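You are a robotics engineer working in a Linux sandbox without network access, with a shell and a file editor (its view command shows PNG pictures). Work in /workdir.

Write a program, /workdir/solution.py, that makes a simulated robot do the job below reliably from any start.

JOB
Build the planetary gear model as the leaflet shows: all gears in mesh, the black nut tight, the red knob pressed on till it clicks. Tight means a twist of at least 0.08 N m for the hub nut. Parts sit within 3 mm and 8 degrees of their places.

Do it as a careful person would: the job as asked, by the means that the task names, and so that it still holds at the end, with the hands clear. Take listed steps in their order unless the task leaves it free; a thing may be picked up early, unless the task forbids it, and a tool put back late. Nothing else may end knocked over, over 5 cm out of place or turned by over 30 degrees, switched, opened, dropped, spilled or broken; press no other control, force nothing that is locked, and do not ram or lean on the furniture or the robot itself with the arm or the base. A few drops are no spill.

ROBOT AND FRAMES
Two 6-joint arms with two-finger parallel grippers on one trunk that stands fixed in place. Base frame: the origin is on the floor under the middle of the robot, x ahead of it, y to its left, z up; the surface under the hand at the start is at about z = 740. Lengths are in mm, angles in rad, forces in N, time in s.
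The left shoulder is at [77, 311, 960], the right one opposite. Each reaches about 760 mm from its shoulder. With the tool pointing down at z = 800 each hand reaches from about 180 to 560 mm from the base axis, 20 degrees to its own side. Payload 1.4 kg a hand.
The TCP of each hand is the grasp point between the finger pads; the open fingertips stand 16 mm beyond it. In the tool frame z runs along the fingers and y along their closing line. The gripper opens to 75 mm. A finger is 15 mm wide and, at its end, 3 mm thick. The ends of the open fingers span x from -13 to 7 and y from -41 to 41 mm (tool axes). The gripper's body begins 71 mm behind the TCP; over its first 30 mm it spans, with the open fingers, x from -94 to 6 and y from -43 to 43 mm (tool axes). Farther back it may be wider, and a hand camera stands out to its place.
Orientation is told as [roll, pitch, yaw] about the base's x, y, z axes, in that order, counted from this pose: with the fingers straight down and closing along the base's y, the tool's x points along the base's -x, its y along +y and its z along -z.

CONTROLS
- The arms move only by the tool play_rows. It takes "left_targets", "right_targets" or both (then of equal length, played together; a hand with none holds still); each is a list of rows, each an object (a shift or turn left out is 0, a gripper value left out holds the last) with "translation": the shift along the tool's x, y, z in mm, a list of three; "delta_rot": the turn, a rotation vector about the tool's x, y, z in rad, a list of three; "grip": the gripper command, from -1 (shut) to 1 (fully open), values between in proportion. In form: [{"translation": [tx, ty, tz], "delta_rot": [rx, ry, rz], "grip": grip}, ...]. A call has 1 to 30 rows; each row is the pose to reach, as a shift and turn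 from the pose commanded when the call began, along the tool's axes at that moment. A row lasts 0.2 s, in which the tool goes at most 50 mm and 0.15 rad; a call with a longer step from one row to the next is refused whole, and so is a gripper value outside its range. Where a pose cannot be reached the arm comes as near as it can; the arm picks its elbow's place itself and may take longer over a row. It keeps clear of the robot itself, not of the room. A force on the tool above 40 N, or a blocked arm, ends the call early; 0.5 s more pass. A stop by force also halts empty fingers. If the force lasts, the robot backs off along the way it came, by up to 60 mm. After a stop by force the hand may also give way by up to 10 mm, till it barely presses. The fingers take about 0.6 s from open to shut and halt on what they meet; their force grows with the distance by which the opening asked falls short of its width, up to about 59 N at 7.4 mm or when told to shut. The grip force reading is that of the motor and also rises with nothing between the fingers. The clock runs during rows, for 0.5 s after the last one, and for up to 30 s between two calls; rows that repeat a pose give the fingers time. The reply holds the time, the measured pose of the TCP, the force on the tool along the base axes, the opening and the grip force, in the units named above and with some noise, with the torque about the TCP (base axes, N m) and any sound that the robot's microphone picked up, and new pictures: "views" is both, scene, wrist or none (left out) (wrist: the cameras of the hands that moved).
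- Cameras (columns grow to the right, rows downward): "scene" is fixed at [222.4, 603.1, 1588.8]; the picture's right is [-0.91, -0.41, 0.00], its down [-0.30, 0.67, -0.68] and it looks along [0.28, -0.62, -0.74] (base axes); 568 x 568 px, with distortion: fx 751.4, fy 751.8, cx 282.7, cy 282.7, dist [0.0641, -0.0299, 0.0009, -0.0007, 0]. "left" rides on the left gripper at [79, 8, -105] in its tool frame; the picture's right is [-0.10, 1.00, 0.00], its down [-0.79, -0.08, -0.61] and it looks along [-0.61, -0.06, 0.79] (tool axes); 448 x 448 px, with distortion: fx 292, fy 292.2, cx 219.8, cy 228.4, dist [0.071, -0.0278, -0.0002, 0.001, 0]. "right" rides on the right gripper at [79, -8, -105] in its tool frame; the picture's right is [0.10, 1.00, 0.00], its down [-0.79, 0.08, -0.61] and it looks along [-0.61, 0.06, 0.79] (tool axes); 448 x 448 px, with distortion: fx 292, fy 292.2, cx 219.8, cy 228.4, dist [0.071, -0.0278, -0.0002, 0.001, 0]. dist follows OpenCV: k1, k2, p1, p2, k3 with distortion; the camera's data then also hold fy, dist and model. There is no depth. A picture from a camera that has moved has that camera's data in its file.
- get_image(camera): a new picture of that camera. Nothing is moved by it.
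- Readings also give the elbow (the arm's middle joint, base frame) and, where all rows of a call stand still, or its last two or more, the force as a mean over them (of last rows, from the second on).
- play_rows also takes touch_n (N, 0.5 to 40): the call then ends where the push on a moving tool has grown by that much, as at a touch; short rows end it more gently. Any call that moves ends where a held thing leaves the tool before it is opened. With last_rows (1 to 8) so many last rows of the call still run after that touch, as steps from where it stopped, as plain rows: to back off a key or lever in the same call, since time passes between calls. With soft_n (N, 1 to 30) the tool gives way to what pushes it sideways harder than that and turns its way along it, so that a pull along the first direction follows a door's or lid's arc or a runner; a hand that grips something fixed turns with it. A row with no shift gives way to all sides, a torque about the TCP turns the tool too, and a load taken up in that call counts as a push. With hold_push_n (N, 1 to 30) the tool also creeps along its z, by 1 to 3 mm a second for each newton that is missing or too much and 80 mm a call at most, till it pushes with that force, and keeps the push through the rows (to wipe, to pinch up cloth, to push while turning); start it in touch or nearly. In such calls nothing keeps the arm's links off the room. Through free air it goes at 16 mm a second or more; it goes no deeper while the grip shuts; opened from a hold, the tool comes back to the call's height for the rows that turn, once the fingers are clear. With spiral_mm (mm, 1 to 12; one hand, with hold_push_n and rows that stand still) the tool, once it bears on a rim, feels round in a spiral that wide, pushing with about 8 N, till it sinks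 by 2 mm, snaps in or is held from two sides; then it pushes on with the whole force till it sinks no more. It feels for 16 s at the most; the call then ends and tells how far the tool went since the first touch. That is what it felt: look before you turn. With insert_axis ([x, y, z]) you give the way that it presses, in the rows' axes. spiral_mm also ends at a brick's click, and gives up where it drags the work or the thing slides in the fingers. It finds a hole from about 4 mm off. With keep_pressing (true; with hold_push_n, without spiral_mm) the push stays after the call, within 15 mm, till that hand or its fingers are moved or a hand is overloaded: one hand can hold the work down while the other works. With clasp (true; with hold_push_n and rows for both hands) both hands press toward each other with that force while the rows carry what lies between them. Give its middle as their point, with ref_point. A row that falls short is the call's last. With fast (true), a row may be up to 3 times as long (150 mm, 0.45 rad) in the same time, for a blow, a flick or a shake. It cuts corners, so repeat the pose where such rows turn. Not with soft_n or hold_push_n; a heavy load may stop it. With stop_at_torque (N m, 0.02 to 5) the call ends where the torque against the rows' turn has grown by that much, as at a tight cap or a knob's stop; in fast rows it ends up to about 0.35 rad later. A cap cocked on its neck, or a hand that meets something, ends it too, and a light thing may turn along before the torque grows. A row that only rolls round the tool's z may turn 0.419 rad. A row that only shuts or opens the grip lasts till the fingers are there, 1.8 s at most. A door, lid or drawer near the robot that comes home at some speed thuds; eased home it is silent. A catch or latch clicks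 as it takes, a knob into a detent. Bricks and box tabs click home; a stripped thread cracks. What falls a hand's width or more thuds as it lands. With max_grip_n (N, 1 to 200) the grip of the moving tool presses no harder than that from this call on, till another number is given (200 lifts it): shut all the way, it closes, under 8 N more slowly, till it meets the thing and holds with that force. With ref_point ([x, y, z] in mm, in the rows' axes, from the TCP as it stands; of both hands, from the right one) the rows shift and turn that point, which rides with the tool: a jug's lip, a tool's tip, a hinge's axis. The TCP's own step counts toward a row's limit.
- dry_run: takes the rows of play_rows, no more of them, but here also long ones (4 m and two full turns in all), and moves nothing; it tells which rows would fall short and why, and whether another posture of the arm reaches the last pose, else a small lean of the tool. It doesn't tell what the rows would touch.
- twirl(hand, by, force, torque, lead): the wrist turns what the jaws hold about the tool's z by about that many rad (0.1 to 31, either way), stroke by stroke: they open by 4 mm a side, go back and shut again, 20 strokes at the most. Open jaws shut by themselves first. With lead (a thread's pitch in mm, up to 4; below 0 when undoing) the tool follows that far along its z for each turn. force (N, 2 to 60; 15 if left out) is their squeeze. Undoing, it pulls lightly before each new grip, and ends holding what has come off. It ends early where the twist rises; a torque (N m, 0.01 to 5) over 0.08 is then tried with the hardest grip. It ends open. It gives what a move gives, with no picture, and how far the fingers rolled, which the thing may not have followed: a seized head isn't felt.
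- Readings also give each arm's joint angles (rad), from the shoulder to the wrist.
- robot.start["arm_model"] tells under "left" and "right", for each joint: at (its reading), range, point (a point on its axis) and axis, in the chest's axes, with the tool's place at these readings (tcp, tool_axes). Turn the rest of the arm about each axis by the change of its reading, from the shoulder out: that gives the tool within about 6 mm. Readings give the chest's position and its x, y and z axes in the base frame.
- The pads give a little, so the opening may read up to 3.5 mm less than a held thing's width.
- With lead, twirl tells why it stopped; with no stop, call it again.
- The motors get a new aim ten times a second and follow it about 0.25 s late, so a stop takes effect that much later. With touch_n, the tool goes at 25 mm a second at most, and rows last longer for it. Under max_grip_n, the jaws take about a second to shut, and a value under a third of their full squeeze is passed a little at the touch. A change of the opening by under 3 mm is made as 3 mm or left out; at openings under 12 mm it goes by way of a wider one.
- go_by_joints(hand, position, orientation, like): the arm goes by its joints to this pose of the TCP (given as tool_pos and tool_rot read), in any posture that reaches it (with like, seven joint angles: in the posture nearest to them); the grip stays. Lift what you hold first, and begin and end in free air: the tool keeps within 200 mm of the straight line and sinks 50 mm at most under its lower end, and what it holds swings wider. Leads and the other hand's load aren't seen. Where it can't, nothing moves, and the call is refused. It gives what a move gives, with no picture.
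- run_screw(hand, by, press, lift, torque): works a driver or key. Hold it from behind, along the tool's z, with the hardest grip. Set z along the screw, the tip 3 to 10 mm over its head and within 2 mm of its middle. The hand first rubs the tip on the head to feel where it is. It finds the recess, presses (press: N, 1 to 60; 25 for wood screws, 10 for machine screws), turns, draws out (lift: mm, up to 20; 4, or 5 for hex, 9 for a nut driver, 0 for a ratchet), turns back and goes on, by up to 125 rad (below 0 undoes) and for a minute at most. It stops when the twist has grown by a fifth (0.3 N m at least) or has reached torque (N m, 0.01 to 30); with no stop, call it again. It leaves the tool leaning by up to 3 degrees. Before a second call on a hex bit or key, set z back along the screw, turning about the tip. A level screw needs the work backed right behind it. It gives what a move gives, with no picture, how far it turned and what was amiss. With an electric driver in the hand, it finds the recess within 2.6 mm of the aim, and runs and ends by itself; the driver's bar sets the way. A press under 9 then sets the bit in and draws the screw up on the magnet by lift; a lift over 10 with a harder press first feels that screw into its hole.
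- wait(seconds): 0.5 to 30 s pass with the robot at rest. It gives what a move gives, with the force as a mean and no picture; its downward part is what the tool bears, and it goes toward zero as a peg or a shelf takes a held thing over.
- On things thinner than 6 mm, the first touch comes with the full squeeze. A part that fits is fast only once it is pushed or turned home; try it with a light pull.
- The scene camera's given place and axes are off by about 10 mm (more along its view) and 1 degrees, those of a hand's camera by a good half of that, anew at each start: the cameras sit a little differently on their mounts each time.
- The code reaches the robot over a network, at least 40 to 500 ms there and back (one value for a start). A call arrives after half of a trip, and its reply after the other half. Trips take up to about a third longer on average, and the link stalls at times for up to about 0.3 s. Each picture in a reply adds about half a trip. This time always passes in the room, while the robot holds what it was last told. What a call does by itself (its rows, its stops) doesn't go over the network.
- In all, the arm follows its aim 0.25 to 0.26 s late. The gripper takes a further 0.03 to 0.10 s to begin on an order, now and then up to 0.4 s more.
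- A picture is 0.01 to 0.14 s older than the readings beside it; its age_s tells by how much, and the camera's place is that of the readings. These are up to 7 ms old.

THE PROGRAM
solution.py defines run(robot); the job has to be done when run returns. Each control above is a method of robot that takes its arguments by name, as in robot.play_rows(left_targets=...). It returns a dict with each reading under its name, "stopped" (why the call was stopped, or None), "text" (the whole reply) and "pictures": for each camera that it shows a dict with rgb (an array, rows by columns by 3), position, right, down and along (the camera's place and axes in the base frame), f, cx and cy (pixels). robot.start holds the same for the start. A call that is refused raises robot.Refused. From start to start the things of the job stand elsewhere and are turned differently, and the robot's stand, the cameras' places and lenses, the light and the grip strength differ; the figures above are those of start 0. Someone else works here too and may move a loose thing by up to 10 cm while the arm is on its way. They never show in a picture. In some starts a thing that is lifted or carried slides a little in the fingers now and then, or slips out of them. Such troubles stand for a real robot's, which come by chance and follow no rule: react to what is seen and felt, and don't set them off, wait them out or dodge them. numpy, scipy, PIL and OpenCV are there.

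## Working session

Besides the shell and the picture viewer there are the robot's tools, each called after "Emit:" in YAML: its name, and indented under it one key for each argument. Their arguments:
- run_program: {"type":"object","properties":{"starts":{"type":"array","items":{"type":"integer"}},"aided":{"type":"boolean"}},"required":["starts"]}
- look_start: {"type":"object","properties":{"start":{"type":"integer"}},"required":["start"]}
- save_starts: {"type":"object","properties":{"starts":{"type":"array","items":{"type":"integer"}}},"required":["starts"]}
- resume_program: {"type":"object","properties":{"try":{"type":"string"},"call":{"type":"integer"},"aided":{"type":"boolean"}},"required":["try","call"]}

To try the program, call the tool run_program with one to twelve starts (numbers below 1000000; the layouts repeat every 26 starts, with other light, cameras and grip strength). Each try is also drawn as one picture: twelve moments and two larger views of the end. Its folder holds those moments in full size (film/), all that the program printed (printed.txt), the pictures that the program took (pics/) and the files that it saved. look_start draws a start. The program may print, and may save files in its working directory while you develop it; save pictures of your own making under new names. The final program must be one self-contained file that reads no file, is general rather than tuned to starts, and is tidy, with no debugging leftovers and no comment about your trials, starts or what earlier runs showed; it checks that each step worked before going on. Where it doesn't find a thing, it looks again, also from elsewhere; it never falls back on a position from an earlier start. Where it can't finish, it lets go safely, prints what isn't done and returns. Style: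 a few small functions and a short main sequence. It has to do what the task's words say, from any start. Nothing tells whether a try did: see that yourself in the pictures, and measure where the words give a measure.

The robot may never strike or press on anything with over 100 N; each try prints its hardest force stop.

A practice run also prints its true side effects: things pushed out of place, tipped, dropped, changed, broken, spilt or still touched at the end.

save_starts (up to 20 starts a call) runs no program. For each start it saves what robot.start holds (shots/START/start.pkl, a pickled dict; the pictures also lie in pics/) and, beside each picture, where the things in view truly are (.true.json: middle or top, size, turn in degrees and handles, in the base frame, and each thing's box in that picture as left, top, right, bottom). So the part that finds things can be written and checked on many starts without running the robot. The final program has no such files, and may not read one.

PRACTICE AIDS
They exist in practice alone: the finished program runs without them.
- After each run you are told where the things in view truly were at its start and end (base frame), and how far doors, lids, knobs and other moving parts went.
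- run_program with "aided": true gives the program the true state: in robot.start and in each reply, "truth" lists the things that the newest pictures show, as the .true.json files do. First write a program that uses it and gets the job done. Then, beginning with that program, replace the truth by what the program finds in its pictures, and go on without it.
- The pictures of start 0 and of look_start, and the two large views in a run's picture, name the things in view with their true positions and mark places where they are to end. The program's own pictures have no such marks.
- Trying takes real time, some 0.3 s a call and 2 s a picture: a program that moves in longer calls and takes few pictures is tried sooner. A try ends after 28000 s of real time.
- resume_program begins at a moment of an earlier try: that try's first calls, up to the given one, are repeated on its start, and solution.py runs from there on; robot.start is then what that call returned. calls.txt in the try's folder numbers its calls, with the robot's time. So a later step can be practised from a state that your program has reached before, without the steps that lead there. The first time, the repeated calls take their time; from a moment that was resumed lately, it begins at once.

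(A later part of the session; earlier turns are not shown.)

```bash
cd /workdir && cat src/g_bench.py
```

```text
# ---------------------------------------------------------------- finding things

LYING = [4, 4, 3, 0.012, 0.012, 0.15]  # the doubt about a part that lies on the table
ARM_DOUBT = np.r_[0.007, 0.006, 0.006, 0.045, 0.035, 0.045, [0.5] * 3, [0.007] * 3, 3, 3, 2]  # that about an arm's errors
REACH = 790  # mm from an arm's foot within which its fingertips get at a thing
COUNTS = {RACK: 1, PLANET: 3, SUN: 1, RING: 1, KEEPER: 1, CRANK: 1, NUT: 1, KNOB: 1, BEARING: 3}


def viewpoints(arm, point, distance, parts, yaws=(0, -0.5, 0.5, -1, 1, -1.4, 1.4), pitches=(0, 0.2, 0.4, 0.6, 0.8)):
    """Free tool frames from which the point shows in the middle of the picture's open half, plainest first."""
    heading, frames = np.arctan2(*(point - arm.foot)[1::-1]), []
    relief, points = Relief([part for part in parts if part is not arm.load], 15), arm.points()
    back = pose(np.array([0.33, 0, -0.94]) * distance - arm.mount[:3, 3])
    for yaw, pitch in sorted(product(yaws, pitches), key=lambda pair: abs(pair[0]) + 1.5 * abs(pair[1])):
        frame = pose(point) @ flat(yaw=heading + yaw) @ tipped(-pitch) @ DOWN @ back
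        if joints_of(arm.foot, frame)[1] > 0.05 and off_trunk(frame) > 15 and relief.headroom(carry(frame, points)) > 20:
            frames.append(frame)
    return frames


def calibrate(arms, groups):
    """Corrects the arms so that all sightings of the base agree. A group holds the sightings of one place, each as
    (view, the base's frame in the camera's). Gives the last place; or None, and changes nothing, if they don't agree."""
    guesses, before = [group[0][0].pose @ group[0][1] for group in groups], [arm.errors for arm in arms]

    def places(values):
        return [flat(*guess[:2, 3] + 30 * part[:2], TABLE, yaw_of(guess) + 0.2 * part[2])
                for guess, part in zip(guesses, values[30:].reshape(-1, 3))]

    def misfit(values):
        for arm, errors in zip(arms, values[:30].reshape(2, 15) * ARM_DOUBT):
            arm.correct(errors)
        gaps = [gap(place, tool_of(view.arm.foot, view.joints + view.arm.offsets) @ view.arm.mount @ seen)
                for place, group in zip(places(values), groups) for view, seen in group]
        gaps = np.ravel(np.multiply(gaps, [1, 1, 1, 200, 200, 200]))
        return np.r_[values, gaps / (1 + gaps ** 2 / 2) ** 0.25]

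    values = least_squares(misfit, np.zeros(30 + 3 * len(groups)), max_nfev=30).x
    spread = np.percentile(np.abs(misfit(values)[-6 * len(groups[-1]):]), 70)
    log("calibrated %.2f %.1f" % (spread, np.abs(values).max()), [a.errors * ([1e3] * 6 + [1] * 3 + [1e3] * 3 + [1] * 3) for a in arms], truly(Part(BASE, places(values)[-1])))  # dev
    if spread < 2 and np.abs(values).max() < 4.5:
        return places(values)[-1]
    for arm, errors in zip(arms, before):
        arm.correct(errors)


def find_fingers(arm, views):
    """Corrects the camera's mount by where the open fingers show in its pictures."""
    views = [arm.own(view) for view in views if view.arm is arm]
    for view in views:
        view.blockers = [(BODY, flat(20))]
    frame, support = fit(views, fingers(views[0].opening), np.eye(4), [6, 6, 6, 0.002, 0.002, 0.002], widths=(12, 8) + WIDE)
    log("fingers", frame[:3, 3], support)  # dev
    if support < FOUND:
        raise Mishap(f"the {arm.side} camera doesn't show the fingers")
    arm.seen_mount = inv(frame) @ arm.seen_mount
    arm.correct(arm.errors)


def table_in(views):
    """Which cells of a relief are table: the outline round the largest patch of wood within reach."""
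    colours = np.array([top_view(view, Relief.CORNER, np.array(Relief.SHAPE) // 4, TABLE, 4) for view in views])
    spots = Relief.CORNER + 4 * np.moveaxis(np.indices(colours.shape[1:]), 0, 2)
    near = np.any([length(spots - view.arm.foot[:2]) < REACH for view in views], 0)
    patches = ndimage.label(ndimage.binary_opening(near & (2 * (colours == WOOD).sum(0) > (colours < 9).sum(0)), iterations=3))[0]
    cells = np.argwhere(patches == np.bincount(patches.ravel())[1:].argmax() + 1)
    return cv2.fillConvexPoly(np.zeros(Relief.SHAPE, np.uint8), cv2.convexHull(4 * cells[:, ::-1].astype(np.int32)), 1)


def bearing_rests(rack, point):
    """How a bearing seen near this point may lie at the rack: on a peg, leaning on a post, on the strip or beside it."""
    x, y = carry(inv(rack), point)[:2]
    post = min(POSTS, key=lambda post: abs(post[0] - x))
    distance, rests = np.hypot(x - post[0], y), []
    if distance < 13:
        rests.append(flat(*post, 12))
    if 6 < distance < 24:
        rests.append(flat(*post, 0, np.arctan2(y, x - post[0])) @ flat(14, 0, 8.8) @ tipped(0.37))
    if distance > 12:
        rests.append(flat(x, y, 5 if abs(x) < 75 and abs(y) < 18 else 0))
    return [rack @ rest for rest in rests]


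class Bench:
    """The two arms and what is known of the things on the table."""

    def __init__(self, robot):
        self.robot, self.arms = robot, [Arm(robot, "right"), Arm(robot, "left")]
        self.arms[1].partner, self.arms[0].partner = self.arms
        self.parts, self.sightings, self.base, self.table = [], [], None, None
        TRUTH["bench"] = self  # dev

    def all(self, kind):
        return [part for part in self.parts if part.kind is kind]

    def others(self, part):
        """The things that stay where they are when this one is carried."""
        return [other for other in self.parts if other is not part and (part is not self.base or other.seat is None)]

    def around(self, part):
        """The meshes that may hide a part."""
        loads = [arm.load for arm in self.arms]
        return [other.placed for other in self.parts if other not in (part, *loads) and not other.lost
                and length(other.centre - part.centre) < 30 + other.kind.radius + part.kind.radius]

    def within_reach(self, point):
        cell = np.clip((point[:2] - Relief.CORNER).astype(int), 0, np.subtract(Relief.SHAPE, 1))
        return self.table[tuple(cell)] and point[0] > 190 and any(length((point - arm.foot)[:2]) < REACH for arm in self.arms)

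    def go(self, arm, goal):
        self.park(arm.partner)
        arm.travel(goal, self.parts)

    def look_from(self, arm, frame):
        """A picture from this tool frame, or from as near to it as the arm came."""
        with suppress(Mishap):
            self.go(arm, frame)
        return arm.look()

    def park(self, arm):
        if not arm.parked:
            arm.travel(flat(*arm.foot[:2], 0, arm.sign * 0.6) @ flat(270, 0, 940) @ DOWN, self.parts)
            arm.parked = True

    def overview(self):
        views = []
        for arm in self.arms:
            arm.open(75)
            for swing, (reach, pitch) in product((0.8, 0.25, -0.3), ((270, -0.2), (360, 0.1), (450, 0.4))):
                views.append(self.look_from(arm, flat(*arm.foot[:2], 0, -arm.sign * swing) @ flat(reach, 0, 950) @ tipped(-pitch) @ DOWN))
        return views

    def views_of(self, point, distance, count):
        """Pictures of a point from a few sides, by the nearer arm."""
        arm = min(self.arms, key=lambda arm: length(arm.foot - point))
        arm.open(75)
        frames = next((frames for extra in (0, 50, 120) if (frames := viewpoints(arm, point, distance + extra, self.parts))), [])
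        return [self.look_from(arm, frame) for frame in frames[:3 * count:3]]

    def spot(self, views, kind, known=()):
        """The likeliest places of a kind in the views, apart from each other and from the known places, best first."""
        found, taken = [], list(known)
        for view in views:
            axis = view.pose[:3, :3] @ [0, -0.35, 1]
            centre = view.pose[:3, 3] + axis * (TABLE - view.pose[2, 3]) / axis[2]
            for rest in raised(np.array(kind.rests), TABLE):
                for score, frame in search(view, kind, rest, centre, 340, 2.5, count=COUNTS.get(kind, 1) + 2):
                    middle = carry(frame, kind.middle)
                    if score > 0.35 and self.within_reach(middle):
                        found.append(search(view, kind, rest, middle, 30 + kind.radius, 1.5)[0])
        found.sort(key=lambda item: -item[0])
        log("spot", kind.name, [("%.2f" % s, carry(f, kind.middle)[:2].round()) for s, f in found[:6]])  # dev
        frames = []
        for score, frame in found:
            middle = carry(frame, kind.middle)
            if score > 0.45 and self.within_reach(middle) and all(length((middle - other)[:2]) > 35 for other in taken):
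                frames.append(frame)
                taken.append(middle)
        return frames

    def varied_views(self, arm):
        """Pictures of the base from postures that differ as much as they can."""
        arm.open(75)
        for distance in 240, 300, 370:
            frames = viewpoints(arm, self.base.centre - [0, 0, 12], distance, self.parts, pitches=(-0.3, 0, 0.25, 0.5, 0.7))
            if len(frames) > 5:
                break
        joints, chosen = joints_of(arm.foot, np.reshape(frames, (-1, 4, 4)))[0], [0][:len(frames)]
        while len(chosen) < min(7, len(frames)):
            chosen.append(length((joints[:, None] - joints[chosen]) * [1, 1, 1, 1, 1, 0.5]).min(1).argmax())
        for index in sorted(chosen, key=lambda index: joints[index, 5] + joints[index, 4]):
            yield self.look_from(arm, frames[index])

    def sightings_by(self, arm):
        """The arm's sightings of the bare base from varied postures, clearest first, without the unusually faint ones."""
        found = []
        for view in self.varied_views(arm):
            old = self.base.frame
            guesses = [frame for score, frame in search(view, BASE, flat(z=TABLE), self.base.centre, 190, 2, count=2) if score > 0.4]
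            tries = [fit_part([view], BASE, guess, [15, 15, 15, 0.08, 0.08, 0.1], widths=(12, 8, 8) + WIDE) for guess in [*guesses, old]]
            frame, support = max(tries, key=lambda item: item[1] - length((item[0] - old)[:2, 3]) / 1000 - (tilt_of(item[0]) > 0.17))
            log("sight", view.number, frame[:3, 3], np.degrees(turn_of(frame)), "%.2f" % support, ["%.2f" % s for _, s in tries])  # dev
            if support > FOUND and tilt_of(frame) <= 0.17:
                found.append((support, view, inv(view.pose) @ frame))
                self.set_base(on_table(frame))
        found.sort(key=lambda item: -item[0])
        return [(view, seen) for support, view, seen in found if support > found[len(found) // 2][0] - 0.1]

    def learn_arms(self):
        """Calibrates both arms on the bare base; tells whether their sightings of it agree."""
        group = [sighting for arm in self.arms for sighting in self.sightings_by(arm)]
        frame = calibrate(self.arms, self.sightings + [group]) if len(group) > 5 else None
        if frame is not None:
            self.set_base(frame)
            self.sightings.append(group)
        return frame is not None

    def find_bearings(self, views, guesses=()):
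        """The frames of the bearings at the rack, clearest first."""
        rack, found = self.all(RACK)[0], []
        frame, support = fit_part(views, RACK, rack.frame, [6, 6, 4, 0.012, 0.012, 0.05], widths=(8,) + WIDE)
        log("rack", frame[:3, 3], np.degrees(turn_of(frame)), "%.2f" % support)  # dev
        if support > FOUND:
            rack.frame = frame
        darks = [frame for _, frame in search(views[-1], BEARING, raised(rack.frame, 9), rack.centre, 105, 1.0, [BLACK], 6)]
        for rest in (rest for dark in [*darks, *guesses] for rest in bearing_rests(rack.frame, dark[:3, 3])):
            tilt = 0.1 if tilt_of(inv(rack.frame) @ rest) > 0.1 else 0.02
            found.append(fit(views, BEARING.mesh, rest, [3, 3, 0.7, tilt, tilt, 0.01], [rack.placed], WIDE))
        frames = []
        for frame, support in sorted(found, key=lambda item: -item[1]):
            if all(length((frame - other)[:2, 3]) > 17 for other in frames) and shows(views[-1], BEARING, frame, support, [rack.placed]):
                frames.append(frame)
                log("  bearing", frame[:3, 3], np.degrees(tilt_of(frame)).round(), "%.2f" % support, truly(Part(BEARING, frame)))  # dev
        return frames

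    def at_rack(self, part):
        return part.kind is BEARING and any((np.abs(carry(inv(rack.frame), part.centre)[:2]) < [88, 31]).all() for rack in self.all(RACK))

    def floor(self, point):
        """How high over the table a loose part lies at this point: it may have fallen onto the base's plate."""
        return PLATE * (np.abs(carry(inv(self.base.frame), point)[:2]).max() < 68)

    def candidates(self, view, part):
        """The likeliest frames of a loose part in the view, up to a hand's width from where it was."""
        kind, others, old, found = part.kind, self.lookalikes(part), part.centre, []
        for rest, floor in product(kind.rests, {0, self.floor(old)}):
            colours = kind.colours[-1:] if floor else kind.colours
            for score, frame in search(view, kind, raised(rest, TABLE + floor), old, 125 + kind.radius, 1.5, colours, len(others) + 2):
                middle = carry(frame, kind.middle)
                apart = all(length((middle - other)[:2]) > kind.radius + 5 for other in others)
                if score > (0.15 if floor else 0.3) and apart and self.within_reach(middle) and self.floor(middle) == floor:
                    found.append((score + floor / 100 - length(middle - old) / 500, frame))
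        frames = [frame for _, frame in sorted(found, key=lambda item: -item[0])]
        return frames[:3] if part.lost else [*frames[:2], raised(on_table(part.frame), self.floor(old))]

    def notice(self, view, part):
        """Finds a loose part in the view; tells how far it has gone."""
        kind, old = part.kind, part.centre
        if self.at_rack(part):
            frames = [frame for frame in self.find_bearings([view], [part.frame]) if length(frame[:3, 3] - old) < 20]
        else:
            tries = [fit_part([view], kind, frame, self.doubt(part), self.around(part)) for frame in self.candidates(view, part)]
            log("  notice", kind.name, ["%.2f" % s for _, s in tries])  # dev
            frames = [frame for frame, support in sorted(tries, key=lambda item: -item[1])
                      if (support > FAINT or kind is BEARING) and shows(view, kind, frame, support, self.around(part))]
        if not frames:
            return np.inf
        part.frame, part.lost = turned_like(kind, frames[0], part.frame), False
        log("  noticed", view.number, kind.name, part.centre, part.centre - old, truly(part))  # dev
        return length((part.centre - old)[:2])

    def doubt(self, part):
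        return np.add(LYING, [0, 0, 0, 0.05, 0.05, 0] if 0.1 < tilt_of(part.frame) < 1 else 0)

    def locate(self, view, part):
        return self.sight_base(view) if part is self.base else self.notice(view, part)

    def lookalikes(self, part):
        """The middles of the known parts that might be taken for this one."""
        return [other.centre for other in self.parts if other is not part and not other.lost
                and (other.kind is part.kind or {other.kind, part.kind} == {BEARING, NUT})]

    def guesses(self, part):
        """Frames in which a lost part may lie: where it was, near there, at the rack, or anywhere on the table."""
        known, spot = self.lookalikes(part), part.centre * [1, 1, 0] + [0, 0, TABLE]
        yield part.frame
        yield from self.spot(self.views_of(spot, 270, 2), part.kind, known)[:3]
        if part.kind is BEARING:
            yield from self.racked(known)
        yield from self.spot(self.overview(), part.kind, known)[:3]

    def racked(self, known=()):
        """The frames of the bearings at the rack, apart from those at the known places."""
        rack = self.all(RACK)[0]
        views = [] if rack.lost else self.views_of(rack.centre, 200, 2)
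        if not views or self.notice(views[0], rack) > 25:
            self.seek(rack)
            views = self.views_of(rack.centre, 200, 2)
        return [frame for frame in self.find_bearings(views) if all(length(frame[:3, 3] - place) > 15 for place in known)]

    def seek(self, part):
        old = part.frame
        for guess in self.guesses(part):
            part.frame = turned_like(part.kind, guess, old)
            if any(self.locate(view, part) < np.inf for view in self.views_of(part.centre, 170 + part.kind.radius, 1)):
                return
        part.frame = old
        raise Mishap(f"the {part.kind.name} is nowhere to be seen")

    def require(self, part):
        """Makes sure that this part's place is known; looks for other lost ones too, lest anything be set down on them."""
        if part.lost:
            self.seek(part)
        for other in self.parts:
            if other.lost:
                with suppress(Mishap):
                    self.seek(other)

    def set_base(self, frame):
        self.base.frame = frame
        for part in self.parts:
            if part.seat is not None:
                part.frame = frame @ part.seat

    def base_guesses(self, view):
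        """Where the base was, then where the view suggests that it has been slid to."""
        old = on_table(self.base.frame)
        yield old
        for score, guess in search(view, BASE, flat(z=TABLE), old[:3, 3], 220, 2, list(range(1, 9)), count=3):
            if score > 0.2 and length((guess - old)[:2, 3]) < 125:
                yield turned_like(BASE, guess, old)

    def sight_base(self, view):
        """Places the base, and all that is built on it, by this view; tells how far it has gone."""
        old, found = self.base.frame, []
        held = [(view.arm.load.kind.mesh, view.tool @ view.arm.hold)] if view.arm.load else []
        fast = [part for part in self.all(KEEPER) if part.home]
        mesh = joined([(BASE.mesh, np.eye(4))] + [(KEEPER.mesh, part.seat) for part in fast])
        riders = [part for part in self.parts if part.seat is not None and part not in (view.arm.load, *fast)]
        for guess in self.base_guesses(view):
            others = held + [(part.kind.mesh, guess @ part.seat) for part in riders]
            found.append(fit([view], mesh, guess, [6, 6, 4, 0.001, 0.001, 0.03], others, (8,) + WIDE))
            log("  base", view.number, gap(old, found[-1][0]) * [1, 1, 1, 57, 57, 57], "%.2f" % found[-1][1])  # dev
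            if found[-1][1] > FOUND:
                break
        frame, support = max(found, key=lambda item: item[1])
        self.base.lost = support < FAINT
        if self.base.lost:
            return np.inf
        self.set_base(frame)
        return length((frame - old)[:2, 3])

    def settle(self, view, part, heights=(0,), turns=1):
        """Finds a built-in part over its seat, from these heights and so many turns, and notes how it is turned.
        Tells how far it stands over the seat; infinite if it doesn't show."""
        kind, seat = part.kind, self.base.frame @ part.seat
        tilt = 0.04 if kind is CRANK else 0.02
        doubt = [0.4 + (kind is RING), 0.4 + (kind is RING), 3 if len(heights) > 1 else 0.7, tilt, tilt, 0.15]
        others = self.around(part) + ([(view.arm.load.kind.mesh, view.tool @ view.arm.hold)] if view.arm.load else [])
        tries = [fit([view], kind.mesh, seat @ flat(z=height, yaw=yaw), doubt, others, (4, 2, 2, 1, 0.7))
                 for height in heights for yaw in circle(turns, kind.same)]
        frame, support = max(tries, key=lambda found: found[1])
        log("  settle", view.number, kind.name, gap(seat, frame) * [1, 1, 1, 57, 57, 57], "%.2f" % support, "col %.2f" % colour_share(view, kind, frame, others), truly(Part(kind, frame)))  # dev
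        if not shows(view, kind, frame, support, others):
            return np.inf
        part.frame, part.seat = frame, part.seat @ flat(yaw=yaw_of(inv(seat) @ frame))
        return gap(seat, frame)[2]

    def survey(self):
        """Calibrates the arms on the base, finds the other parts, and makes sure of each from close by."""
        views = self.overview()
        for arm in self.arms:
            find_fingers(arm, views)
        for view in views:
            view.arm.place(view)
        self.table = table_in(views)
        for frame in self.spot(views, BASE)[:2]:
            self.base = Part(BASE, frame)
            self.parts = [self.base]
            if self.learn_arms() or self.learn_arms():
                break
        else:
            raise Mishap("the base wasn't found")
        for view in views:
            view.arm.place(view)
        self.table = table_in(views)
        middle = flat(*np.argwhere(self.table).mean(0) + Relief.CORNER, TABLE)  # where the search for an unseen part begins
        for kind, count in COUNTS.items():
            frames = self.racked() if kind is BEARING else self.spot(views, kind)
            self.parts += [Part(kind, frame) for frame in frames[:count]]
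            self.parts += [Part(kind, middle, lost=True) for _ in range(count - len(frames))]
        for part in sorted(self.parts, key=lambda part: part.centre[1]):
            if part.kind not in (BASE, RACK, BEARING):
                with suppress(Mishap):
                    self.seek(part)
        return True
```

```bash
cd /workdir && cat src/h_plan.py src/i_work.py
```

```text
# ---------------------------------------------------------------- choosing the hand, the grip and the place

Grip = namedtuple("Grip", "frame width fits")  # the tool's frame in the part's; whether it will do for building in
Move = namedtuple("Move", "arm grip goal final")
PITCHES = (0, 0.25, 0.45, 0.6, 0.72, 0.82, -0.45)
PLAY = 16  # mm by which the fingers open wider than the part


def grips(width, spots, fits=True, pitches=PITCHES, frame=np.eye(4)):
    """Grips with the pads' middle at each (x, y, z, yaw), the tool pitched about the line on which they close."""
    return [Grip(frame @ flat(*spot) @ tipped(-pitch) @ DOWN @ pose(-PAD), width, fits and abs(pitch) < 0.3)
            for spot in spots for pitch in pitches]


def all_round(x, y, z, count=24, start=0.0):
    return [(x, y, z, start + yaw) for yaw in circle(count)]


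LAID = inv(KNOB.rests[0])
RIGHTING = grips(18.8, [(6, 0, 9.4, np.pi)], False, [0.82], LAID)[0]  # a grip by which the lying knob can be stood up
GRIPS = {
    BASE: grips(7.6, all_round(0, 0, 57)),
    BEARING: grips(21, all_round(0, 0, 6.5)),
    PLANET: grips(39.7, all_round(0, 0, 8, 12, np.pi / 12)),
    SUN: grips(20, all_round(0, 0, 23)) + grips(18, all_round(0, 0, 31), False, (0.9, 1.0)),
    RING: grips(13.4, [spot for angle in circle(18) + np.pi / 36
                       for spot in all_round(57.9 * np.cos(angle), 57.9 * np.sin(angle), 8, 2, angle + np.pi / 2)]),
    KEEPER: [grip for skew in (0, -0.35, 0.35) for x, y in PINS
             for grip in grips(19, all_round(x, y, 5.5, 2, np.arctan2(y, x) + skew), not skew)],
    CRANK: grips(25, all_round(0, 0, 5.5, 2)) + grips(6, all_round(52, 0, 16), False),
    NUT: grips(27.4, all_round(0, 0, 11)),
    KNOB: (grips(18.8, all_round(0, 0, 19)) + grips(18.8, all_round(6, 0, 9.4, 2), False, (*PITCHES, 0.87, -0.25, -0.64), LAID)
           + grips(26, all_round(0, 0, 9, 2, np.pi / 2), False, frame=LAID)),
}


def strain(arm, tools, spare=0.04):
    """How awkward each of these tool frames is for the arm; infinite if it can't come down on it with some rad to spare."""
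    (joints, room), high, trunk = joints_of(arm.foot, tools), joints_of(arm.foot, raised(tools, 25))[1], off_trunk(tools)
    cost = 2 * np.arccos(np.clip(-tools[..., 2, 2], -1, 1)) + 0.15 * np.abs(joints[..., 5]) + 2 * np.maximum(0.35 - room, 0)
    return np.where((np.minimum(room, high) > spare) & (trunk > 12), cost + np.maximum(40 - trunk, 0) / 60, np.inf)


def crowding(reliefs, arm, tool, openings):
    """How close the hand and wrist come to other things there, by a narrow and a wide relief; infinite if they would touch."""
    wrist = tool @ flat(*-HAND) @ DOWN @ flat(yaw=-joints_of(arm.foot, tool)[0][5])
    points = np.concatenate([carry(wrist, MOTOR)] + [carry(tool, hand_points(opening)) for opening in openings])
    narrow, wide = (relief.headroom(points) for relief in reliefs)
    return np.inf if narrow < -3.5 else 0.6 * (wide < -3.5)


def best_move(bench, arms, part, goals, costs, final, spare=0.04):
    """The easiest way for one of the arms to take the part to one of the goals, or None."""
    reliefs, options, sunk = [Relief(bench.others(part), margin) for margin in (3, 8)], [], part.sunk
    for arm, grip in product(arms, GRIPS[part.kind]):
        tool = part.frame @ grip.frame
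        cost = strain(arm, tool) if grip.fits or not final else np.inf
        if cost < np.inf and len(goals):
            way = gap(arm.tool, tool)
            cost += 6 * abs(tool[2, 1]) + 0.1 * length(way[3:]) + 0.2 * arm.parked - (length(way[:2]) < 25 and length(way[3:]) < 0.07)
            cost += crowding(reliefs, arm, raised(tool, sunk), (grip.width, grip.width + PLAY))
            totals = cost + costs + strain(arm, goals @ grip.frame, spare) * (1 + final)
            options += [(totals[index], Move(arm, grip, goals[index], final)) for index in totals.argsort()[:24]]
    best, found = np.inf, None
    for cost, move in sorted(options, key=lambda option: option[0]):
        if cost >= best:
            break
        cost += crowding(reliefs, move.arm, move.goal @ move.grip.frame, (move.grip.width, move.grip.width + 10))
        if cost < best:
            best, found = cost, move
    if found: log("plan", part.kind.name, found.arm.side, "final" if final else found.goal[:3, 3], "cost %.2f" % best, "tilt %.2f" % tilt_of(part.frame @ found.grip.frame @ DOWN), "rolls", [joints_of(found.arm.foot, f @ found.grip.frame)[0][5].round(1) for f in (part.frame, found.goal)])  # dev
    return found


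def clear_of_trunk(frames):
    """Whether a base in each of these frames leaves the hand room at all its pins."""
    return (frames[..., 0, :2] @ np.transpose(PINS)).min(-1) + frames[..., 0, 3] > 291


def builders(bench):
    """The arms that reach all over the base with the fingers pointing down."""
    return [arm for arm in bench.arms if 250 < length((bench.base.centre - arm.foot)[:2]) < 435 and clear_of_trunk(bench.base.frame)]


def free_places(bench, part, rests, arms):
    """Frames in which the part would lie on bare table, handy for one of these arms; and what speaks against each."""
    bare = (Relief(bench.others(part), 0).heights == TABLE) * bench.table
    cells = np.mgrid[0:480:20, 200:1200:20].reshape(2, -1).T
    room = cv2.distanceTransform(bare, cv2.DIST_L2, 5)[tuple(cells.T)] - part.kind.radius
    spots = cells + Relief.CORNER
    strays, ways = np.array([np.abs(length(spots - arm.foot[:2]) - 350) for arm in arms]), length(spots - part.centre[:2])
    cramp = np.maximum((110 if part.kind is KNOB else 50) - room, 0) / 30 + np.maximum(310 - spots[:, 0], 0) / 50
    costs = strays.min(0) / 100 + cramp + ways / 1000 + (ways < 40)
    if part is bench.base:
        costs += np.minimum(strays.max(0), 100) / 50
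    good = np.flatnonzero((room > (8 if part is bench.base else 22)) & (strays.min(0) < 75) & (spots[:, 0] > 240))
    good = good[costs[good].argsort()[:150]]
    middle = pose(-part.kind.middle * [1, 1, 0])
    turns = [flat(yaw=yaw) @ middle @ rest for yaw in circle(12) for rest in rests]
    frames = (np.array([flat(*spot, TABLE) for spot in spots[good]]).reshape(-1, 1, 4, 4) @ turns).reshape(-1, 4, 4)
    keep = clear_of_trunk(flat(-8) @ frames) | (part is not bench.base)
    return frames[keep], np.repeat(costs[good], len(turns))[keep]


def next_move(bench, arms, part, seats):
    """Straight to a seat if a grip allows it; else to a place on the table from which one will, upright if that can be done."""
    takers, lying = len(seats) and builders(bench) or bench.arms, tilt_of(part.frame) > 1
    move = best_move(bench, arms, part, seats, 0, True, 0.28 if builders(bench) else 0.04)
    choices = [([np.eye(4)], [grip for grip in GRIPS[part.kind] if grip.fits]), (part.kind.rests[:1], [RIGHTING])]
    for rests, later in choices[:1 + lying]:
        if not move:
            goals, costs = free_places(bench, part, rests, takers)
            costs += 3 * np.min([strain(arm, goals @ grip.frame) for arm in takers for grip in later], 0)
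            move = best_move(bench, arms, part, goals, costs, False)
    return move


def best_drag(bench, arms, part):
    """The arm, and the tool frames from and to which its shut fingertips can drag the part nearer: they come down
    beyond its hub and catch on that, or in its hole."""
    reliefs, points = [Relief(bench.others(part), margin) for margin in (3, 8)], part.points
    axis = part.centre if tilt_of(part.frame) > 1 else part.frame[:3, 3]
    radii, options, lift = length((points - axis)[:, :2]), [], [0, 0, part.sunk]
    for arm, side, lean, aside in product(arms, (-1, 1), np.arange(0.6, 1.2, 0.05), (0, -0.4, 0.4, -0.8, 0.8)):
        top = flat(*axis[:2], points[radii < radii.min() + 4, 2].max(), np.arctan2(*(axis - arm.foot)[1::-1]))
        start = top @ flat(17 - radii.min()) @ tipped(-lean) @ flat(yaw=side * np.pi / 2) @ DOWN @ flat(-1, 0, -16)
        shift, cost = top[:3, :3] @ [-70 * np.cos(aside), 70 * np.sin(aside), 0], strain(arm, start)
        if cost < np.inf:
            cost += 2 * abs(aside) + 0.1 * length(gap(arm.tool, start)[3:])
            cost += 3 * (min(reliefs[1].headroom(points + lift + share * shift) for share in (0.5, 1)) < -5)
            cost += sum(crowding(reliefs, arm, pose(lift + share * shift) @ start, (0,)) for share in (0, 0.5, 1))
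        options.append((cost, arm, start, pose(shift) @ start))
    cost, *drag = min(options, key=lambda option: option[0])
    log("drag", part.kind.name, drag[0].side, "cost %.2f" % cost, "tilt %.2f" % tilt_of(drag[1] @ DOWN))  # dev
    if cost == np.inf:
        part.lost = True
        raise Mishap(f"the {part.kind.name} is out of reach")
    return drag


# ---------------------------------------------------------------- picking up and setting down

BASE_WEIGHT = 7.0


def review(bench, view, part):
    """Finds the part and its loose neighbours in the view; tells how far the part has gone."""
    for other in bench.parts:
        if other is not part and other.seat is None and length(other.centre - part.centre) < 70 + other.kind.radius + part.kind.radius:
            if other.kind not in (RACK, BEARING) and not other.lost and (np.abs(view.project(other.centre) - view.centre) < 190).all():
                bench.locate(view, other)
                other.lost = False
    gone = bench.locate(view, part)
    if gone == np.inf:
        part.lost = True
        raise Mishap(f"the {part.kind.name} isn't where it was")
    return gone


def draw_near(bench, part):
    """Drags a part that no grip reaches toward the robot; if it stays behind, tries a little to either side."""
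    arm, start, _ = best_drag(bench, bench.arms, part)
    arm.open(0)
    bench.go(arm, raised(start, 60))
    for aside in 0, -3.5, 3.5:
        if review(bench, arm.look(), part) > 30:
            return
        start = best_drag(bench, [arm], part)[1]
        bench.go(arm, raised(start, 25))
        arm.land(raised(start, 15), within=4)
        if review(bench, arm.look(), part) > 12:
            return
        start, end = np.array(best_drag(bench, [arm], part)[1:]) @ flat(aside)
        arm.sink(start, 15)
        log("   drag from", aside, gap(start, arm.tool)); arm.look()  # dev
        arm.follow([start] * 3 + [nudged(start, gap(start, end) * share) for share in np.linspace(0, 1, 24) ** 1.3], 2)
        log("   drag to", gap(end, arm.tool))  # dev
        arm.rise(50)
    review(bench, arm.look(), part)


def grasp(arm, part, grip, rise=18):
    """Comes down round the part from rise mm above, and shuts the fingers on it."""
    goal = part.frame @ grip.frame
    for _ in range(3):
        arm.sink(goal, rise)
        miss = gap(arm.tool, goal)
        log("   sink", miss[:3], np.degrees(miss[3:]))  # dev
        if length(miss[:2]) < 2.2 and abs(miss[2]) < 3:
            break
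    if length(miss[:3]) > 7:
        raise Mishap(f"the fingers don't get round the {part.kind.name}")
    arm.open(0)
    log("   shut", arm.opening, grip.width)  # dev
    if abs(arm.opening + 1 - grip.width) > 3.5:
        part.lost = part.seat is None
        arm.open(grip.width + PLAY)
        raise Mishap(f"the fingers missed the {part.kind.name}")
    arm.load, arm.hold = part, inv(arm.tool) @ part.frame
    arm.hold[1, 3] -= (arm.hold @ grip.frame)[1, 3]


def take(bench, part, seats):
    """Picks the part up with a grip that suits its next move, and gives that move; or only drags it nearer."""
    arms = bench.arms
    for height in 65, 28, 28, 28:
        move = next_move(bench, arms, part, seats) or next_move(bench, [arm for arm in bench.arms if arm not in arms], part, seats)
        if not move:
            return draw_near(bench, part)
        arm, grip = move[:2]
        arm.open(grip.width + PLAY)
        bench.go(arm, raised(part.frame @ grip.frame, height))
        gone = review(bench, arm.look(), part)
        arms = [arm] if gone < 30 else bench.arms
        if height < 65 and gone < 8:
            break
    else:
        raise Mishap(f"the {part.kind.name} keeps moving")
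    arm.land(raised(part.frame @ grip.frame, 20), within=3)
    grasp(arm, part, grip)
    arm.weight = BASE_WEIGHT * (part is bench.base)
    arm.rise(25, pace=6)
    return move


def check_hold(arm, view):
    """Measures how the load sits in the fingers."""
    if arm.opening < 3:
        raise Mishap(f"the {arm.load.kind.name} has slipped out")
    mesh, tries = joined([(arm.load.kind.mesh, inv(pose(PAD)) @ arm.hold)]), []
    for doubt, widths in ([2, 0.6, 1.2, 0.012, 0.03, 0.05], WIDE), ([5, 0.6, 4, 0.012, 0.12, 0.05], (12, 8) + WIDE):
        tries.append(fit([arm.own(view)], mesh, pose(PAD), doubt, widths=widths))
        log("  hold", view.number, gap(pose(PAD), tries[-1][0]) * [1, 1, 1, 57, 57, 57], "%.2f" % tries[-1][1])  # dev
        if tries[0][1] > FOUND:
            break
    frame, support = tries[-1] if tries[-1][1] > tries[0][1] + 0.06 else tries[0]
    if support > 0.2:
        arm.hold = frame @ inv(pose(PAD)) @ arm.hold


def has_tipped(arm, view):
    """Whether the load has swung far round between the pads."""
    mesh = joined([(arm.load.kind.mesh, inv(pose(PAD)) @ arm.hold)])
    level, *swung = [fit([arm.own(view)], mesh, pose(PAD) @ tipped(pitch), [3, 0.6, 3, 0.012, 0.04, 0.05], widths=WIDE)[1]
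                     for pitch in (0, -0.6, 0.6)]
    return max(swung) > level + 0.11


def let_go(arm):
    part, arm.load, arm.weight = arm.load, None, 0.0
    if part:
        part.frame = arm.tool @ arm.hold
    with suppress(Mishap):
        arm.follow([raised(arm.tool, 0.5)])
    arm.open(min(arm.opening + 10, 75))
    arm.rise(35, pace=6)


def put_down(bench, arm, goal):
    """Sets the load on the table."""
    part = arm.load
    bench.go(arm, raised(goal @ inv(arm.hold), 35))
    if part is not bench.base:
        check_hold(arm, arm.look())
    arm.sink(goal @ inv(arm.hold), 20, depth=5)
    if arm.weight:
        arm.weight = 0.0
        arm.follow([goal @ inv(arm.hold)] * 5, np.linspace(-BASE_WEIGHT, 1, 5))
    log("   put", gap(arm.tool @ arm.hold, goal))  # dev
    let_go(arm)
    part.frame = on_table(part.frame)
    if part is bench.base:
        bench.set_base(part.frame)


def shift_base(bench):
    """Carries the base by its shaft to where an arm can build on it, and calibrates the arms there."""
    move = take(bench, bench.base, [])
    if move:
        put_down(bench, move.arm, move.goal)
        bench.learn_arms()


def recover(bench):
    """After a mishap: sets down what is still held, notes where anything fell, and lifts the hands clear."""
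    for arm in bench.arms:
        part = arm.load
        if part:
            arm.open(0)
        if part and arm.opening < 3:
            frame, arm.load, arm.weight = arm.tool @ arm.hold, None, 0.0
            part.frame, part.lost = on_table(frame), part.seat is None
        elif part and part.seat is None:
            arm.rise(20)
            goals, costs = free_places(bench, part, [part.kind.rests[0] if tilt_of(arm.tool @ arm.hold) > 1 else np.eye(4)], [arm])
            put_down(bench, arm, goals[(costs + strain(arm, goals @ inv(arm.hold))).argmin()])
        if arm.load or arm.tool[2, 3] < TABLE + 110:
            let_go(arm)
```

```bash
cd /workdir && cat src/j_build.py src/y_main.py src/x_dev.py src/z_*.py
```

```text
# ---------------------------------------------------------------- building in

# A step of the leaflet: the part; what it goes on, and its seat in that thing's frame; the heights over the seat at which
# it meets that thing and is guided by it; the hardest push (N); and the circling (mm) and twist (rad) that help it in.
Step = namedtuple("Step", "kind host seat entry guided push sweep twist")
STEPS = [*[Step(BEARING, BASE, flat(*pin, PLATE + 0.4), 26, 23, 32, 4, 0.05) for pin in PINS],
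         *[Step(PLANET, BASE, flat(*pin, PLATE + 1.3), 18, 15, 30, 4, 0.1) for pin in PINS],
         Step(SUN, BASE, flat(z=PLATE + 0.5, yaw=np.pi / 12), 48, 45, 12, 4, 0.25),
         Step(RING, BASE, flat(z=PLATE + 0.5), 15, 13, 5, 1, 0.11),
         Step(KEEPER, BASE, flat(z=PLATE + 16.7), 13, 10, 20, 4, 0.03),
         Step(CRANK, SUN, flat(z=27.1), 11, 8.5, 20, 3, 0.15),
         Step(NUT, BASE, flat(z=PLATE + 44), 5, 3, 6, 4, 0),
         Step(KNOB, CRANK, flat(52, 0, 10), 10, 5.5, 32, 3.5, 0)]
NUT_HOME = PLATE + 37  # the height of the tight nut; its step's seat is where the thread begins


def stir(arm, goal, radius, twist, push):
    """Pushes the load toward its goal while circling and turning it to and fro, then eases off."""
    axis, phases = pose((goal @ arm.hold)[:3, 3]), np.linspace(0, 4 * np.pi, 26)
    swell, height = np.sin(phases / 4), max(gap(goal, arm.tool)[2], 0)
    moves = [flat(radius * size * np.cos(phase), radius * size * np.sin(phase), max(height - 2 * phase, 0), twist * np.sin(phase / 2))
             for phase, size in zip(phases, swell)]
    arm.follow(axis @ moves @ inv(axis) @ goal, push * np.minimum(2 * swell, 1))


class Fitting:
    """One step of the leaflet, and how far it has got."""

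    def __init__(self, bench, step):
        self.bench, self.step, self.seat, self.arm, self.part, self.pressed = bench, step, step.seat, None, None, False
        self.leeway = 1.5  # mm that the part may stand proud; more once pressing again hasn't helped

    @property
    def host(self):
        return self.bench.all(self.step.host)[0]

    @property
    def clicked(self):
        return any(arm.clicks for arm in self.bench.arms)

    def sight(self, view, turns=1):
        """Finds the base in the view, and how the host is turned on it."""
        self.bench.sight_base(view)
        if self.host is not self.bench.base:
            self.bench.settle(view, self.host, turns=turns)

    def match_teeth(self, view):
        """Turns the ring's seat so that its teeth meet the gaps of all three planets: back by a third of the sun's turn."""
        sun = self.bench.all(SUN)[0]
        self.bench.settle(view, sun, turns=SUN.twins)
        self.seat = turned_like(RING, self.step.seat @ flat(yaw=-yaw_of(sun.seat) / 3), self.seat)

    def note_seat(self):
        self.part.seat = inv(self.bench.base.frame) @ self.host.frame @ self.seat

    def line_up(self):
        """From a fresh picture: the tool's frame that brings the load to its seat, and how far the load is off it."""
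        view = self.arm.look()
        check_hold(self.arm, view)
        if has_tipped(self.arm, view):
            self.part.seat = None
            raise Mishap(f"the {self.part.kind.name} has tipped in the fingers")
        self.sight(view)
        if self.step.kind is RING and self.part.seat is None:
            self.match_teeth(view)
        seat = self.host.frame @ self.seat
        return seat @ inv(self.arm.hold), gap(seat, self.arm.tool @ self.arm.hold)

    def put_on(self):
        """Lines the load up over its seat, and lowers it onto its host."""
        arm, base, entry, goal = self.arm, self.bench.base, self.step.entry, self.host.frame @ self.seat @ inv(self.arm.hold)
        for _ in range(5):
            self.bench.go(arm, raised(goal, entry + 32 + 80 * base.lost))
            goal, miss = self.line_up()
            if length(miss[:2]) < 12 and miss[2] < entry + 60 and not base.lost:
                arm.land(raised(goal, entry + 9), within=2.5)
                goal, miss = self.line_up()
                if length(miss[:2]) < 6 and not base.lost:
                    return arm.sink(raised(goal, entry), depth=min(entry, 12))
        raise Mishap("the base isn't where it was")

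    def press_home(self):
        """Works the load down till it goes no farther: gently till it is guided, then harder each time.
        Tells how far it then stands over its seat."""
        step, height = self.step, np.inf
        for share in 0.1, 0.25, 0.45, 0.7, 1, 1, None:
            goal, miss = self.line_up()
            last, height, guided = height, miss[2], miss[2] < step.guided
            log("   press", share, miss * [1, 1, 1, 57, 57, 57], truly(Part(step.kind, self.arm.tool @ self.arm.hold)))  # dev
            if length(miss[:2]) > 8:
                self.part.seat = None
                raise Mishap(f"the {step.kind.name} has slid aside")
            if not share or share > 0.5 and not guided or height < 3 and (self.clicked if step.kind is KNOB else last - height < 0.8):
                return height
            with suppress(Mishap):
                stir(self.arm, goal, min(step.sweep, 1.5 if guided else 4), step.twist, step.push * min(share, 1 if guided else 0.2))

    def centre_ring(self):
        """Moves the seated ring to the middle of its play, and tells whether it gets there: it can't if it is a tooth
        out at one of the planets."""
        for attempt in range(5):
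            goal, miss = self.line_up()
            log("   centre", miss * [1, 1, 1, 57, 57, 57], truly(Part(RING, self.arm.tool @ self.arm.hold)))  # dev
            if length(miss[:2]) < 1.25 or attempt == 4:
                return length(miss[:2]) < 1.25
            self.arm.sink(flat(*-0.15 * attempt * miss[:2]) @ goal, 4)

    def work_in(self):
        """Presses the load home and tells whether it went in, or has begun to sit tight; else lifts it off."""
        kind, self.pressed = self.step.kind, False
        self.note_seat()
        height = self.press_home()
        self.pressed = height < (self.step.guided - 1 if kind in (BEARING, KNOB) else 3) and (kind is not RING or self.centre_ring())
        if not self.pressed:
            self.arm.rise(self.step.entry + 15 - min(height, self.step.entry), pace=6)
            self.part.seat = None
        return self.pressed

    def insert(self):
        """Puts the load in. If the crank doesn't go on, the sun's hexagon may be turned a tooth farther than it seems."""
        for _ in range(4):
            self.put_on()
            if self.work_in():
                return
            if self.host.kind is SUN:
                self.host.seat = self.host.seat @ flat(yaw=-np.copysign(np.pi / 6, self.arm.joints[5]))
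                self.bench.set_base(self.bench.base.frame)
        raise Mishap(f"the {self.step.kind.name} doesn't go on")

    def seats(self):
        """All frames in which the part is in its place; a host that can turn is first looked at anew."""
        if self.host is not self.bench.base:
            for view in self.bench.views_of(self.host.centre, 190, 1):
                self.sight(view, 18 if self.host.kind is CRANK else 6)
        turns = {PLANET: 12, SUN: 12, KEEPER: 3, CRANK: 6}.get(self.step.kind, 24)
        return self.step.seat @ np.array([flat(yaw=yaw) for yaw in circle(turns)])

    def bring(self):
        """Takes a part of the step's kind and puts it in; or only brings it nearer to that. Tells whether it is in."""
        bench = self.bench
        part = min((part for part in bench.all(self.step.kind) if part.seat is None),
                   key=lambda part: length(part.centre - bench.base.centre) + 1000 * part.lost)
        bench.require(part)
        seats, host = self.seats(), self.host.frame
        move = take(bench, part, host @ seats)
        if not move or not move.final:
            return move and put_down(bench, move.arm, move.goal)
        self.arm, self.part, self.seat = move.arm, part, inv(host) @ move.goal
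        for arm in bench.arms:
            arm.clicks = 0
        self.insert()
        if part.kind is NUT:
            turn_nut(bench, self.arm, [])
        let_go(self.arm)
        return True

    def views(self):
        """Pictures of the part on its seat: from where the hand is, then from other sides."""
        yield self.arm.look()
        yield from self.bench.views_of(self.part.centre, 170 + self.part.kind.radius, 2)

    def check(self):
        """Tells whether the part sits home. Presses it again if it stands proud; gives it up if it isn't there."""
        bench, part, lowest = self.bench, self.part, np.inf
        for view in self.views():
            self.sight(view)
            self.note_seat()
            lowest = min(lowest, bench.settle(view, part, (0, 6, 12), part.kind.twins))
            part.home = self.pressed and lowest < self.leeway and (self.clicked or part.kind is not KNOB)
            if part.home:
                return True
        if lowest == np.inf:
            part.frame, part.seat, part.lost = on_table(part.frame), None, True
            raise Mishap(f"the {part.kind.name} isn't on its seat")
        part.frame, self.leeway = raised(bench.base.frame @ part.seat, lowest + 1), min(self.leeway + 0.8, 3)
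        self.arm, grip = best_move(bench, bench.arms, part, part.frame[None], 0, True)[:2]
        self.arm.open(grip.width + PLAY)
        bench.go(self.arm, raised(part.frame @ grip.frame, 20))
        grasp(self.arm, part, grip)
        if not self.work_in():
            self.insert()
        let_go(self.arm)
        return False

    def attempt(self):
        if self.bench.base.lost:
            self.bench.seek(self.bench.base)
        if self.part and self.part.seat is not None:
            return self.check()
        if not builders(self.bench) and self.step.kind is not KNOB:
            return shift_base(self.bench)
        return self.bring() and self.check()


# ---------------------------------------------------------------- tightening the nut

def stroke(arm, frame, grip):
    """Tool frames along the longest clockwise turn that the arm can give a part in this frame."""
    tools = frame @ np.array([flat(yaw=yaw) for yaw in circle(56)]) @ grip
    rolls = joints_of(arm.foot, tools)[0][:, 5]
    order = (-rolls).argsort()
    runs = ndimage.label(((strain(arm, tools) < np.inf) & (np.abs(rolls) < 1.88))[order])[0]
    return tools[order][runs == np.bincount(runs, minlength=2)[1:].argmax() + 1]


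def ahead_of(arm, tools):
    """The frames of a path from the one nearest to the tool on."""
    return tools[np.argmin([length(gap(arm.tool, tool)[3:]) for tool in tools]):]


def turn_nut(bench, arm, twists):
    """Turns the held nut on to the stroke's end, the more slowly the nearer it is to home. Tells whether the twist
    rose well over those felt before, which hold the wrist's own friction."""
    frame = bench.base.frame @ arm.load.seat
    tools, rows = ahead_of(arm, stroke(arm, frame, inv(arm.hold))), 2 if arm.load.seat[2, 3] < NUT_HOME + 2 else 6
    for first in range(0, len(tools), rows):
        arm.follow(tools[first:first + rows], 2)
        twists.append(arm.reply[arm.side + "_torque"][2])
        rise = twists[-1] - np.percentile(twists, 40)
        if rise > 0.24:
            print(f"The twist on the nut has risen by {rise:.2f} N m.")
            log("   tight", np.round(twists[-12:], 2).tolist(), np.median(twists))  # dev
            return True
    log("   turned", np.round(twists[-6:], 2).tolist(), truly(arm.load))  # dev
    return False


def tighten(bench, twists):
    """Turns the nut down the shaft, stroke by stroke. Tells whether it is tight on the crank."""
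    nut, grip = bench.all(NUT)[0], GRIPS[NUT][0]
    arm = max(bench.arms, key=lambda arm: len(stroke(arm, nut.frame, grip.frame)) - 6 * arm.parked)
    arm.open(grip.width + PLAY)
    bench.go(arm, raised(stroke(arm, nut.frame, grip.frame)[0], 25))
    tight = False
    for _ in range(20):
        view = arm.look()
        if bench.sight_base(view) > 12:
            raise Mishap("the base has moved")
        height = bench.settle(view, nut, (0, -1))
        if height == np.inf:
            raise Mishap("the nut doesn't show on the shaft")
        nut.seat = raised(nut.seat, height)
        if tight:
            break
        nut.frame = stroke(arm, bench.base.frame @ nut.seat, grip.frame)[0] @ inv(grip.frame)
        grasp(arm, nut, grip, 10)
        tight = turn_nut(bench, arm, twists)
        arm.load = None
        arm.open(grip.width + PLAY)
        arm.follow(raised(ahead_of(arm, stroke(arm, nut.frame, grip.frame)[::-1]), 5))
    arm.rise(40)
    return tight and nut.seat[2, 3] < NUT_HOME + 2.5


# ---------------------------------------------------------------- the job

def persist(bench, action):
    """Repeats an action till it tells of success, putting things straight after each mishap."""
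    trouble = "no attempt worked"
    for _ in range(12):
        checkpoint(bench, getattr(getattr(action, '__self__', 0), 'step', [BASE])[0].name)  # dev
        try:
            if action():
                return
        except Exception as mishap:
            trouble = mishap
            print(f"Setback: {mishap}")
            log("MISHAP", repr(mishap), '' if isinstance(mishap, Mishap) else traceback.format_exc())  # dev
            for _ in range(3):
                with suppress(Exception):
                    recover(bench)
                    break
                log("RECOVERY FAILED")  # dev
    raise Mishap(trouble)


def run(robot):
    robot = Spy(robot)  # dev
    bench = Bench(robot)
    jobs = [(f"the {step.kind.name} put on", Fitting(bench, step).attempt) for step in STEPS]
    jobs.insert(-1, ("the nut tightened", partial(tighten, bench, [])))
    jobs.insert(0, ("the parts found", bench.survey))
    try:
        while jobs:
            persist(bench, jobs[0][1])
            jobs.pop(0)
        print("The model is built.")
    except Mishap as trouble:
        print(f"Stopped: {trouble}. Not done:", ", ".join(name for name, _ in jobs))
    for arm in bench.arms:
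        with suppress(Exception):
            bench.park(arm)
    checkpoint(bench, 'end')  # dev
import pickle, time, os, traceback  # dev
LOG = None if os.environ.get('DEVLIB') else open('log.txt', 'w')  # dev
PICS, TRUTH, T0 = [], {'calls': 0}, time.time()  # dev
np.set_printoptions(precision=1, suppress=True, linewidth=220, legacy='1.25')  # dev
def log(*things): print('%4d c%-4d' % (TRUTH.get('time', 0), TRUTH['calls']), *things, flush=True, file=LOG)  # dev
def remark(reply):  # dev
    TRUTH['time'] = reply['time']  # dev
    lines = [l for l in reply['text'].split('\n') if l and not l.startswith(('time', 'left_', 'right_', 'chest', 'left joints', 'right joints', 'stops so far'))]  # dev
    if lines: log('   robot:', lines)  # dev
def keep(view):  # dev
    arm = view.arm; n = len(PICS); PICS.append(n)  # dev
    data = {k: getattr(view, k) for k in 'rgb focal centre dist pose tool joints opening'.split()}  # dev
    data.update(side=arm.side, wood=arm.wood, foot=arm.foot, offsets=arm.offsets.copy(), mount=arm.mount, time=TRUTH.get('time'), truth=TRUTH.get('truth'), load=arm.load and (arm.load.kind.name, arm.hold))  # dev
    data['parts'] = [(p.kind.name, p.frame) for p in TRUTH['bench'].parts] if 'bench' in TRUTH else []  # dev
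    data['seats'] = [p.seat for p in TRUTH['bench'].parts]  # dev
    pickle.dump(data, open('v%03d.pkl' % n, 'wb')); view.number = n  # dev
class Spy:  # dev
    def __init__(self, robot): self.robot = robot; self.start = robot.start; self.Refused = robot.Refused; TRUTH['truth'] = robot.start.get('truth')  # dev
    def __getattr__(self, name):  # dev
        thing = getattr(self.robot, name)  # dev
        def call(**kw):  # dev
            TRUTH['calls'] += 1; reply = thing(**kw)  # dev
            if name == 'get_image': TRUTH['truth'] = reply.get('truth')  # dev
            return reply  # dev
        return call  # dev
def truly(part):  # dev
    near = [t for t in TRUTH.get('truth') or [] if t['name'].replace('gear base', 'base').replace('ball bearing', 'ball').replace('crank knob', 'knob').count(part.kind.name.replace('bearing', 'ball'))]  # dev
    if not near: return ''  # dev
    t = min(near, key=lambda t: length(part.centre - t['centre']))  # dev
    return 'TRUE-me %s foot %s tilt %s yaw %s' % (t['centre'] - part.centre, t['foot_top_z'], t['tilt'], t['yaw'])  # dev
def checkpoint(bench, tag=''):  # dev
    P = bench.parts; ix = lambda p: p and P.index(p)  # dev
    pickle.dump(dict(parts=[(p.kind.name, p.frame, p.seat, p.lost) for p in P], table=bench.table, calls=TRUTH['calls'], arms=[dict({k: v for k, v in vars(a).items() if k not in ('robot', 'reply', 'partner')}, load=ix(a.load)) for a in bench.arms]), open('c%04d.pkl' % TRUTH['calls'], 'wb'))  # dev
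    log('checkpoint', tag)  # dev
def restore(robot, path):  # dev
    d = pickle.load(open(path, 'rb')); b = Bench.__new__(Bench); TRUTH.update(bench=b, calls=d['calls'])  # dev
    K = {k.name: k for k in globals().values() if isinstance(k, Kind)}  # dev
    b.robot, b.table, b.sightings, b.parts, b.arms = robot, d['table'], [], [], []  # dev
    for k, f, s, l in d['parts']: p = Part(K[k], f); p.seat, p.lost = s, l; b.parts.append(p)  # dev
    for v in d['arms']: a = Arm.__new__(Arm); vars(a).update(v, robot=robot, load=v['load'] is not None and b.parts[v['load']] or None); b.arms.append(a)  # dev
    b.arms[1].partner, b.arms[0].partner = b.arms; b.base = b.all(BASE)[0]; return b  # dev
def run(robot):
    b=Bench(Spy(robot)); rng=np.random.default_rng(0); out=[]
    for a in b.arms:
        b.go(a,flat(*a.foot[:2],0,-a.sign*.6)@flat(330,0,900)@DOWN)
        n=0
        while n<260:
            f=flat(*a.foot[:2],0,-a.sign*rng.uniform(-.5,1.35))@flat(rng.uniform(150,420),0,rng.uniform(750,930),rng.uniform(-1.9,1.9))@tipped(-rng.choice([0,0,0.25,.5,.8,-.3]))@DOWN
            j,room=joints_of(a.foot,f)
            if room<.02 or f[0,3]<150: continue
            n+=1; s=inv(a.aim)@f
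            try: t=robot.dry_run(**{a.side+'_targets':[{'translation':list(s[:3,3]),'delta_rot':list(turn_of(s))}]})['text']
            except robot.Refused as e: t='REF '+str(e)
            out.append((a.side,f,j,t))
    pickle.dump(out,open('dry.pkl','wb')); print(out[0][3])
def run(robot):
    bench = restore(Spy(robot), '/workdir/runs/034_start87/c0506.pkl')
    for arm in bench.arms: arm.note(robot.start); arm.unsure = True
    for p in bench.parts: p.home = p.seat is not None
    persist(bench, Fitting(bench, STEPS[9]).attempt)
    for arm in bench.arms: bench.park(arm)
def run(robot):
    bench = Bench(Spy(robot))
    bench.survey()
    for step in STEPS[:10]:
        checkpoint(bench, step.kind.name)
        for attempt in range(6):
            try:
                if build_in(bench, step):
                    break
            except Mishap as trouble:
                log("MISHAP", trouble)
                if any(arm.load for arm in bench.arms) or "seated" in str(trouble):
                    checkpoint(bench, 'stop'); return
                recover(bench)
        else:
            log("GAVE UP", step.kind.name); break
    checkpoint(bench, 'end')
```

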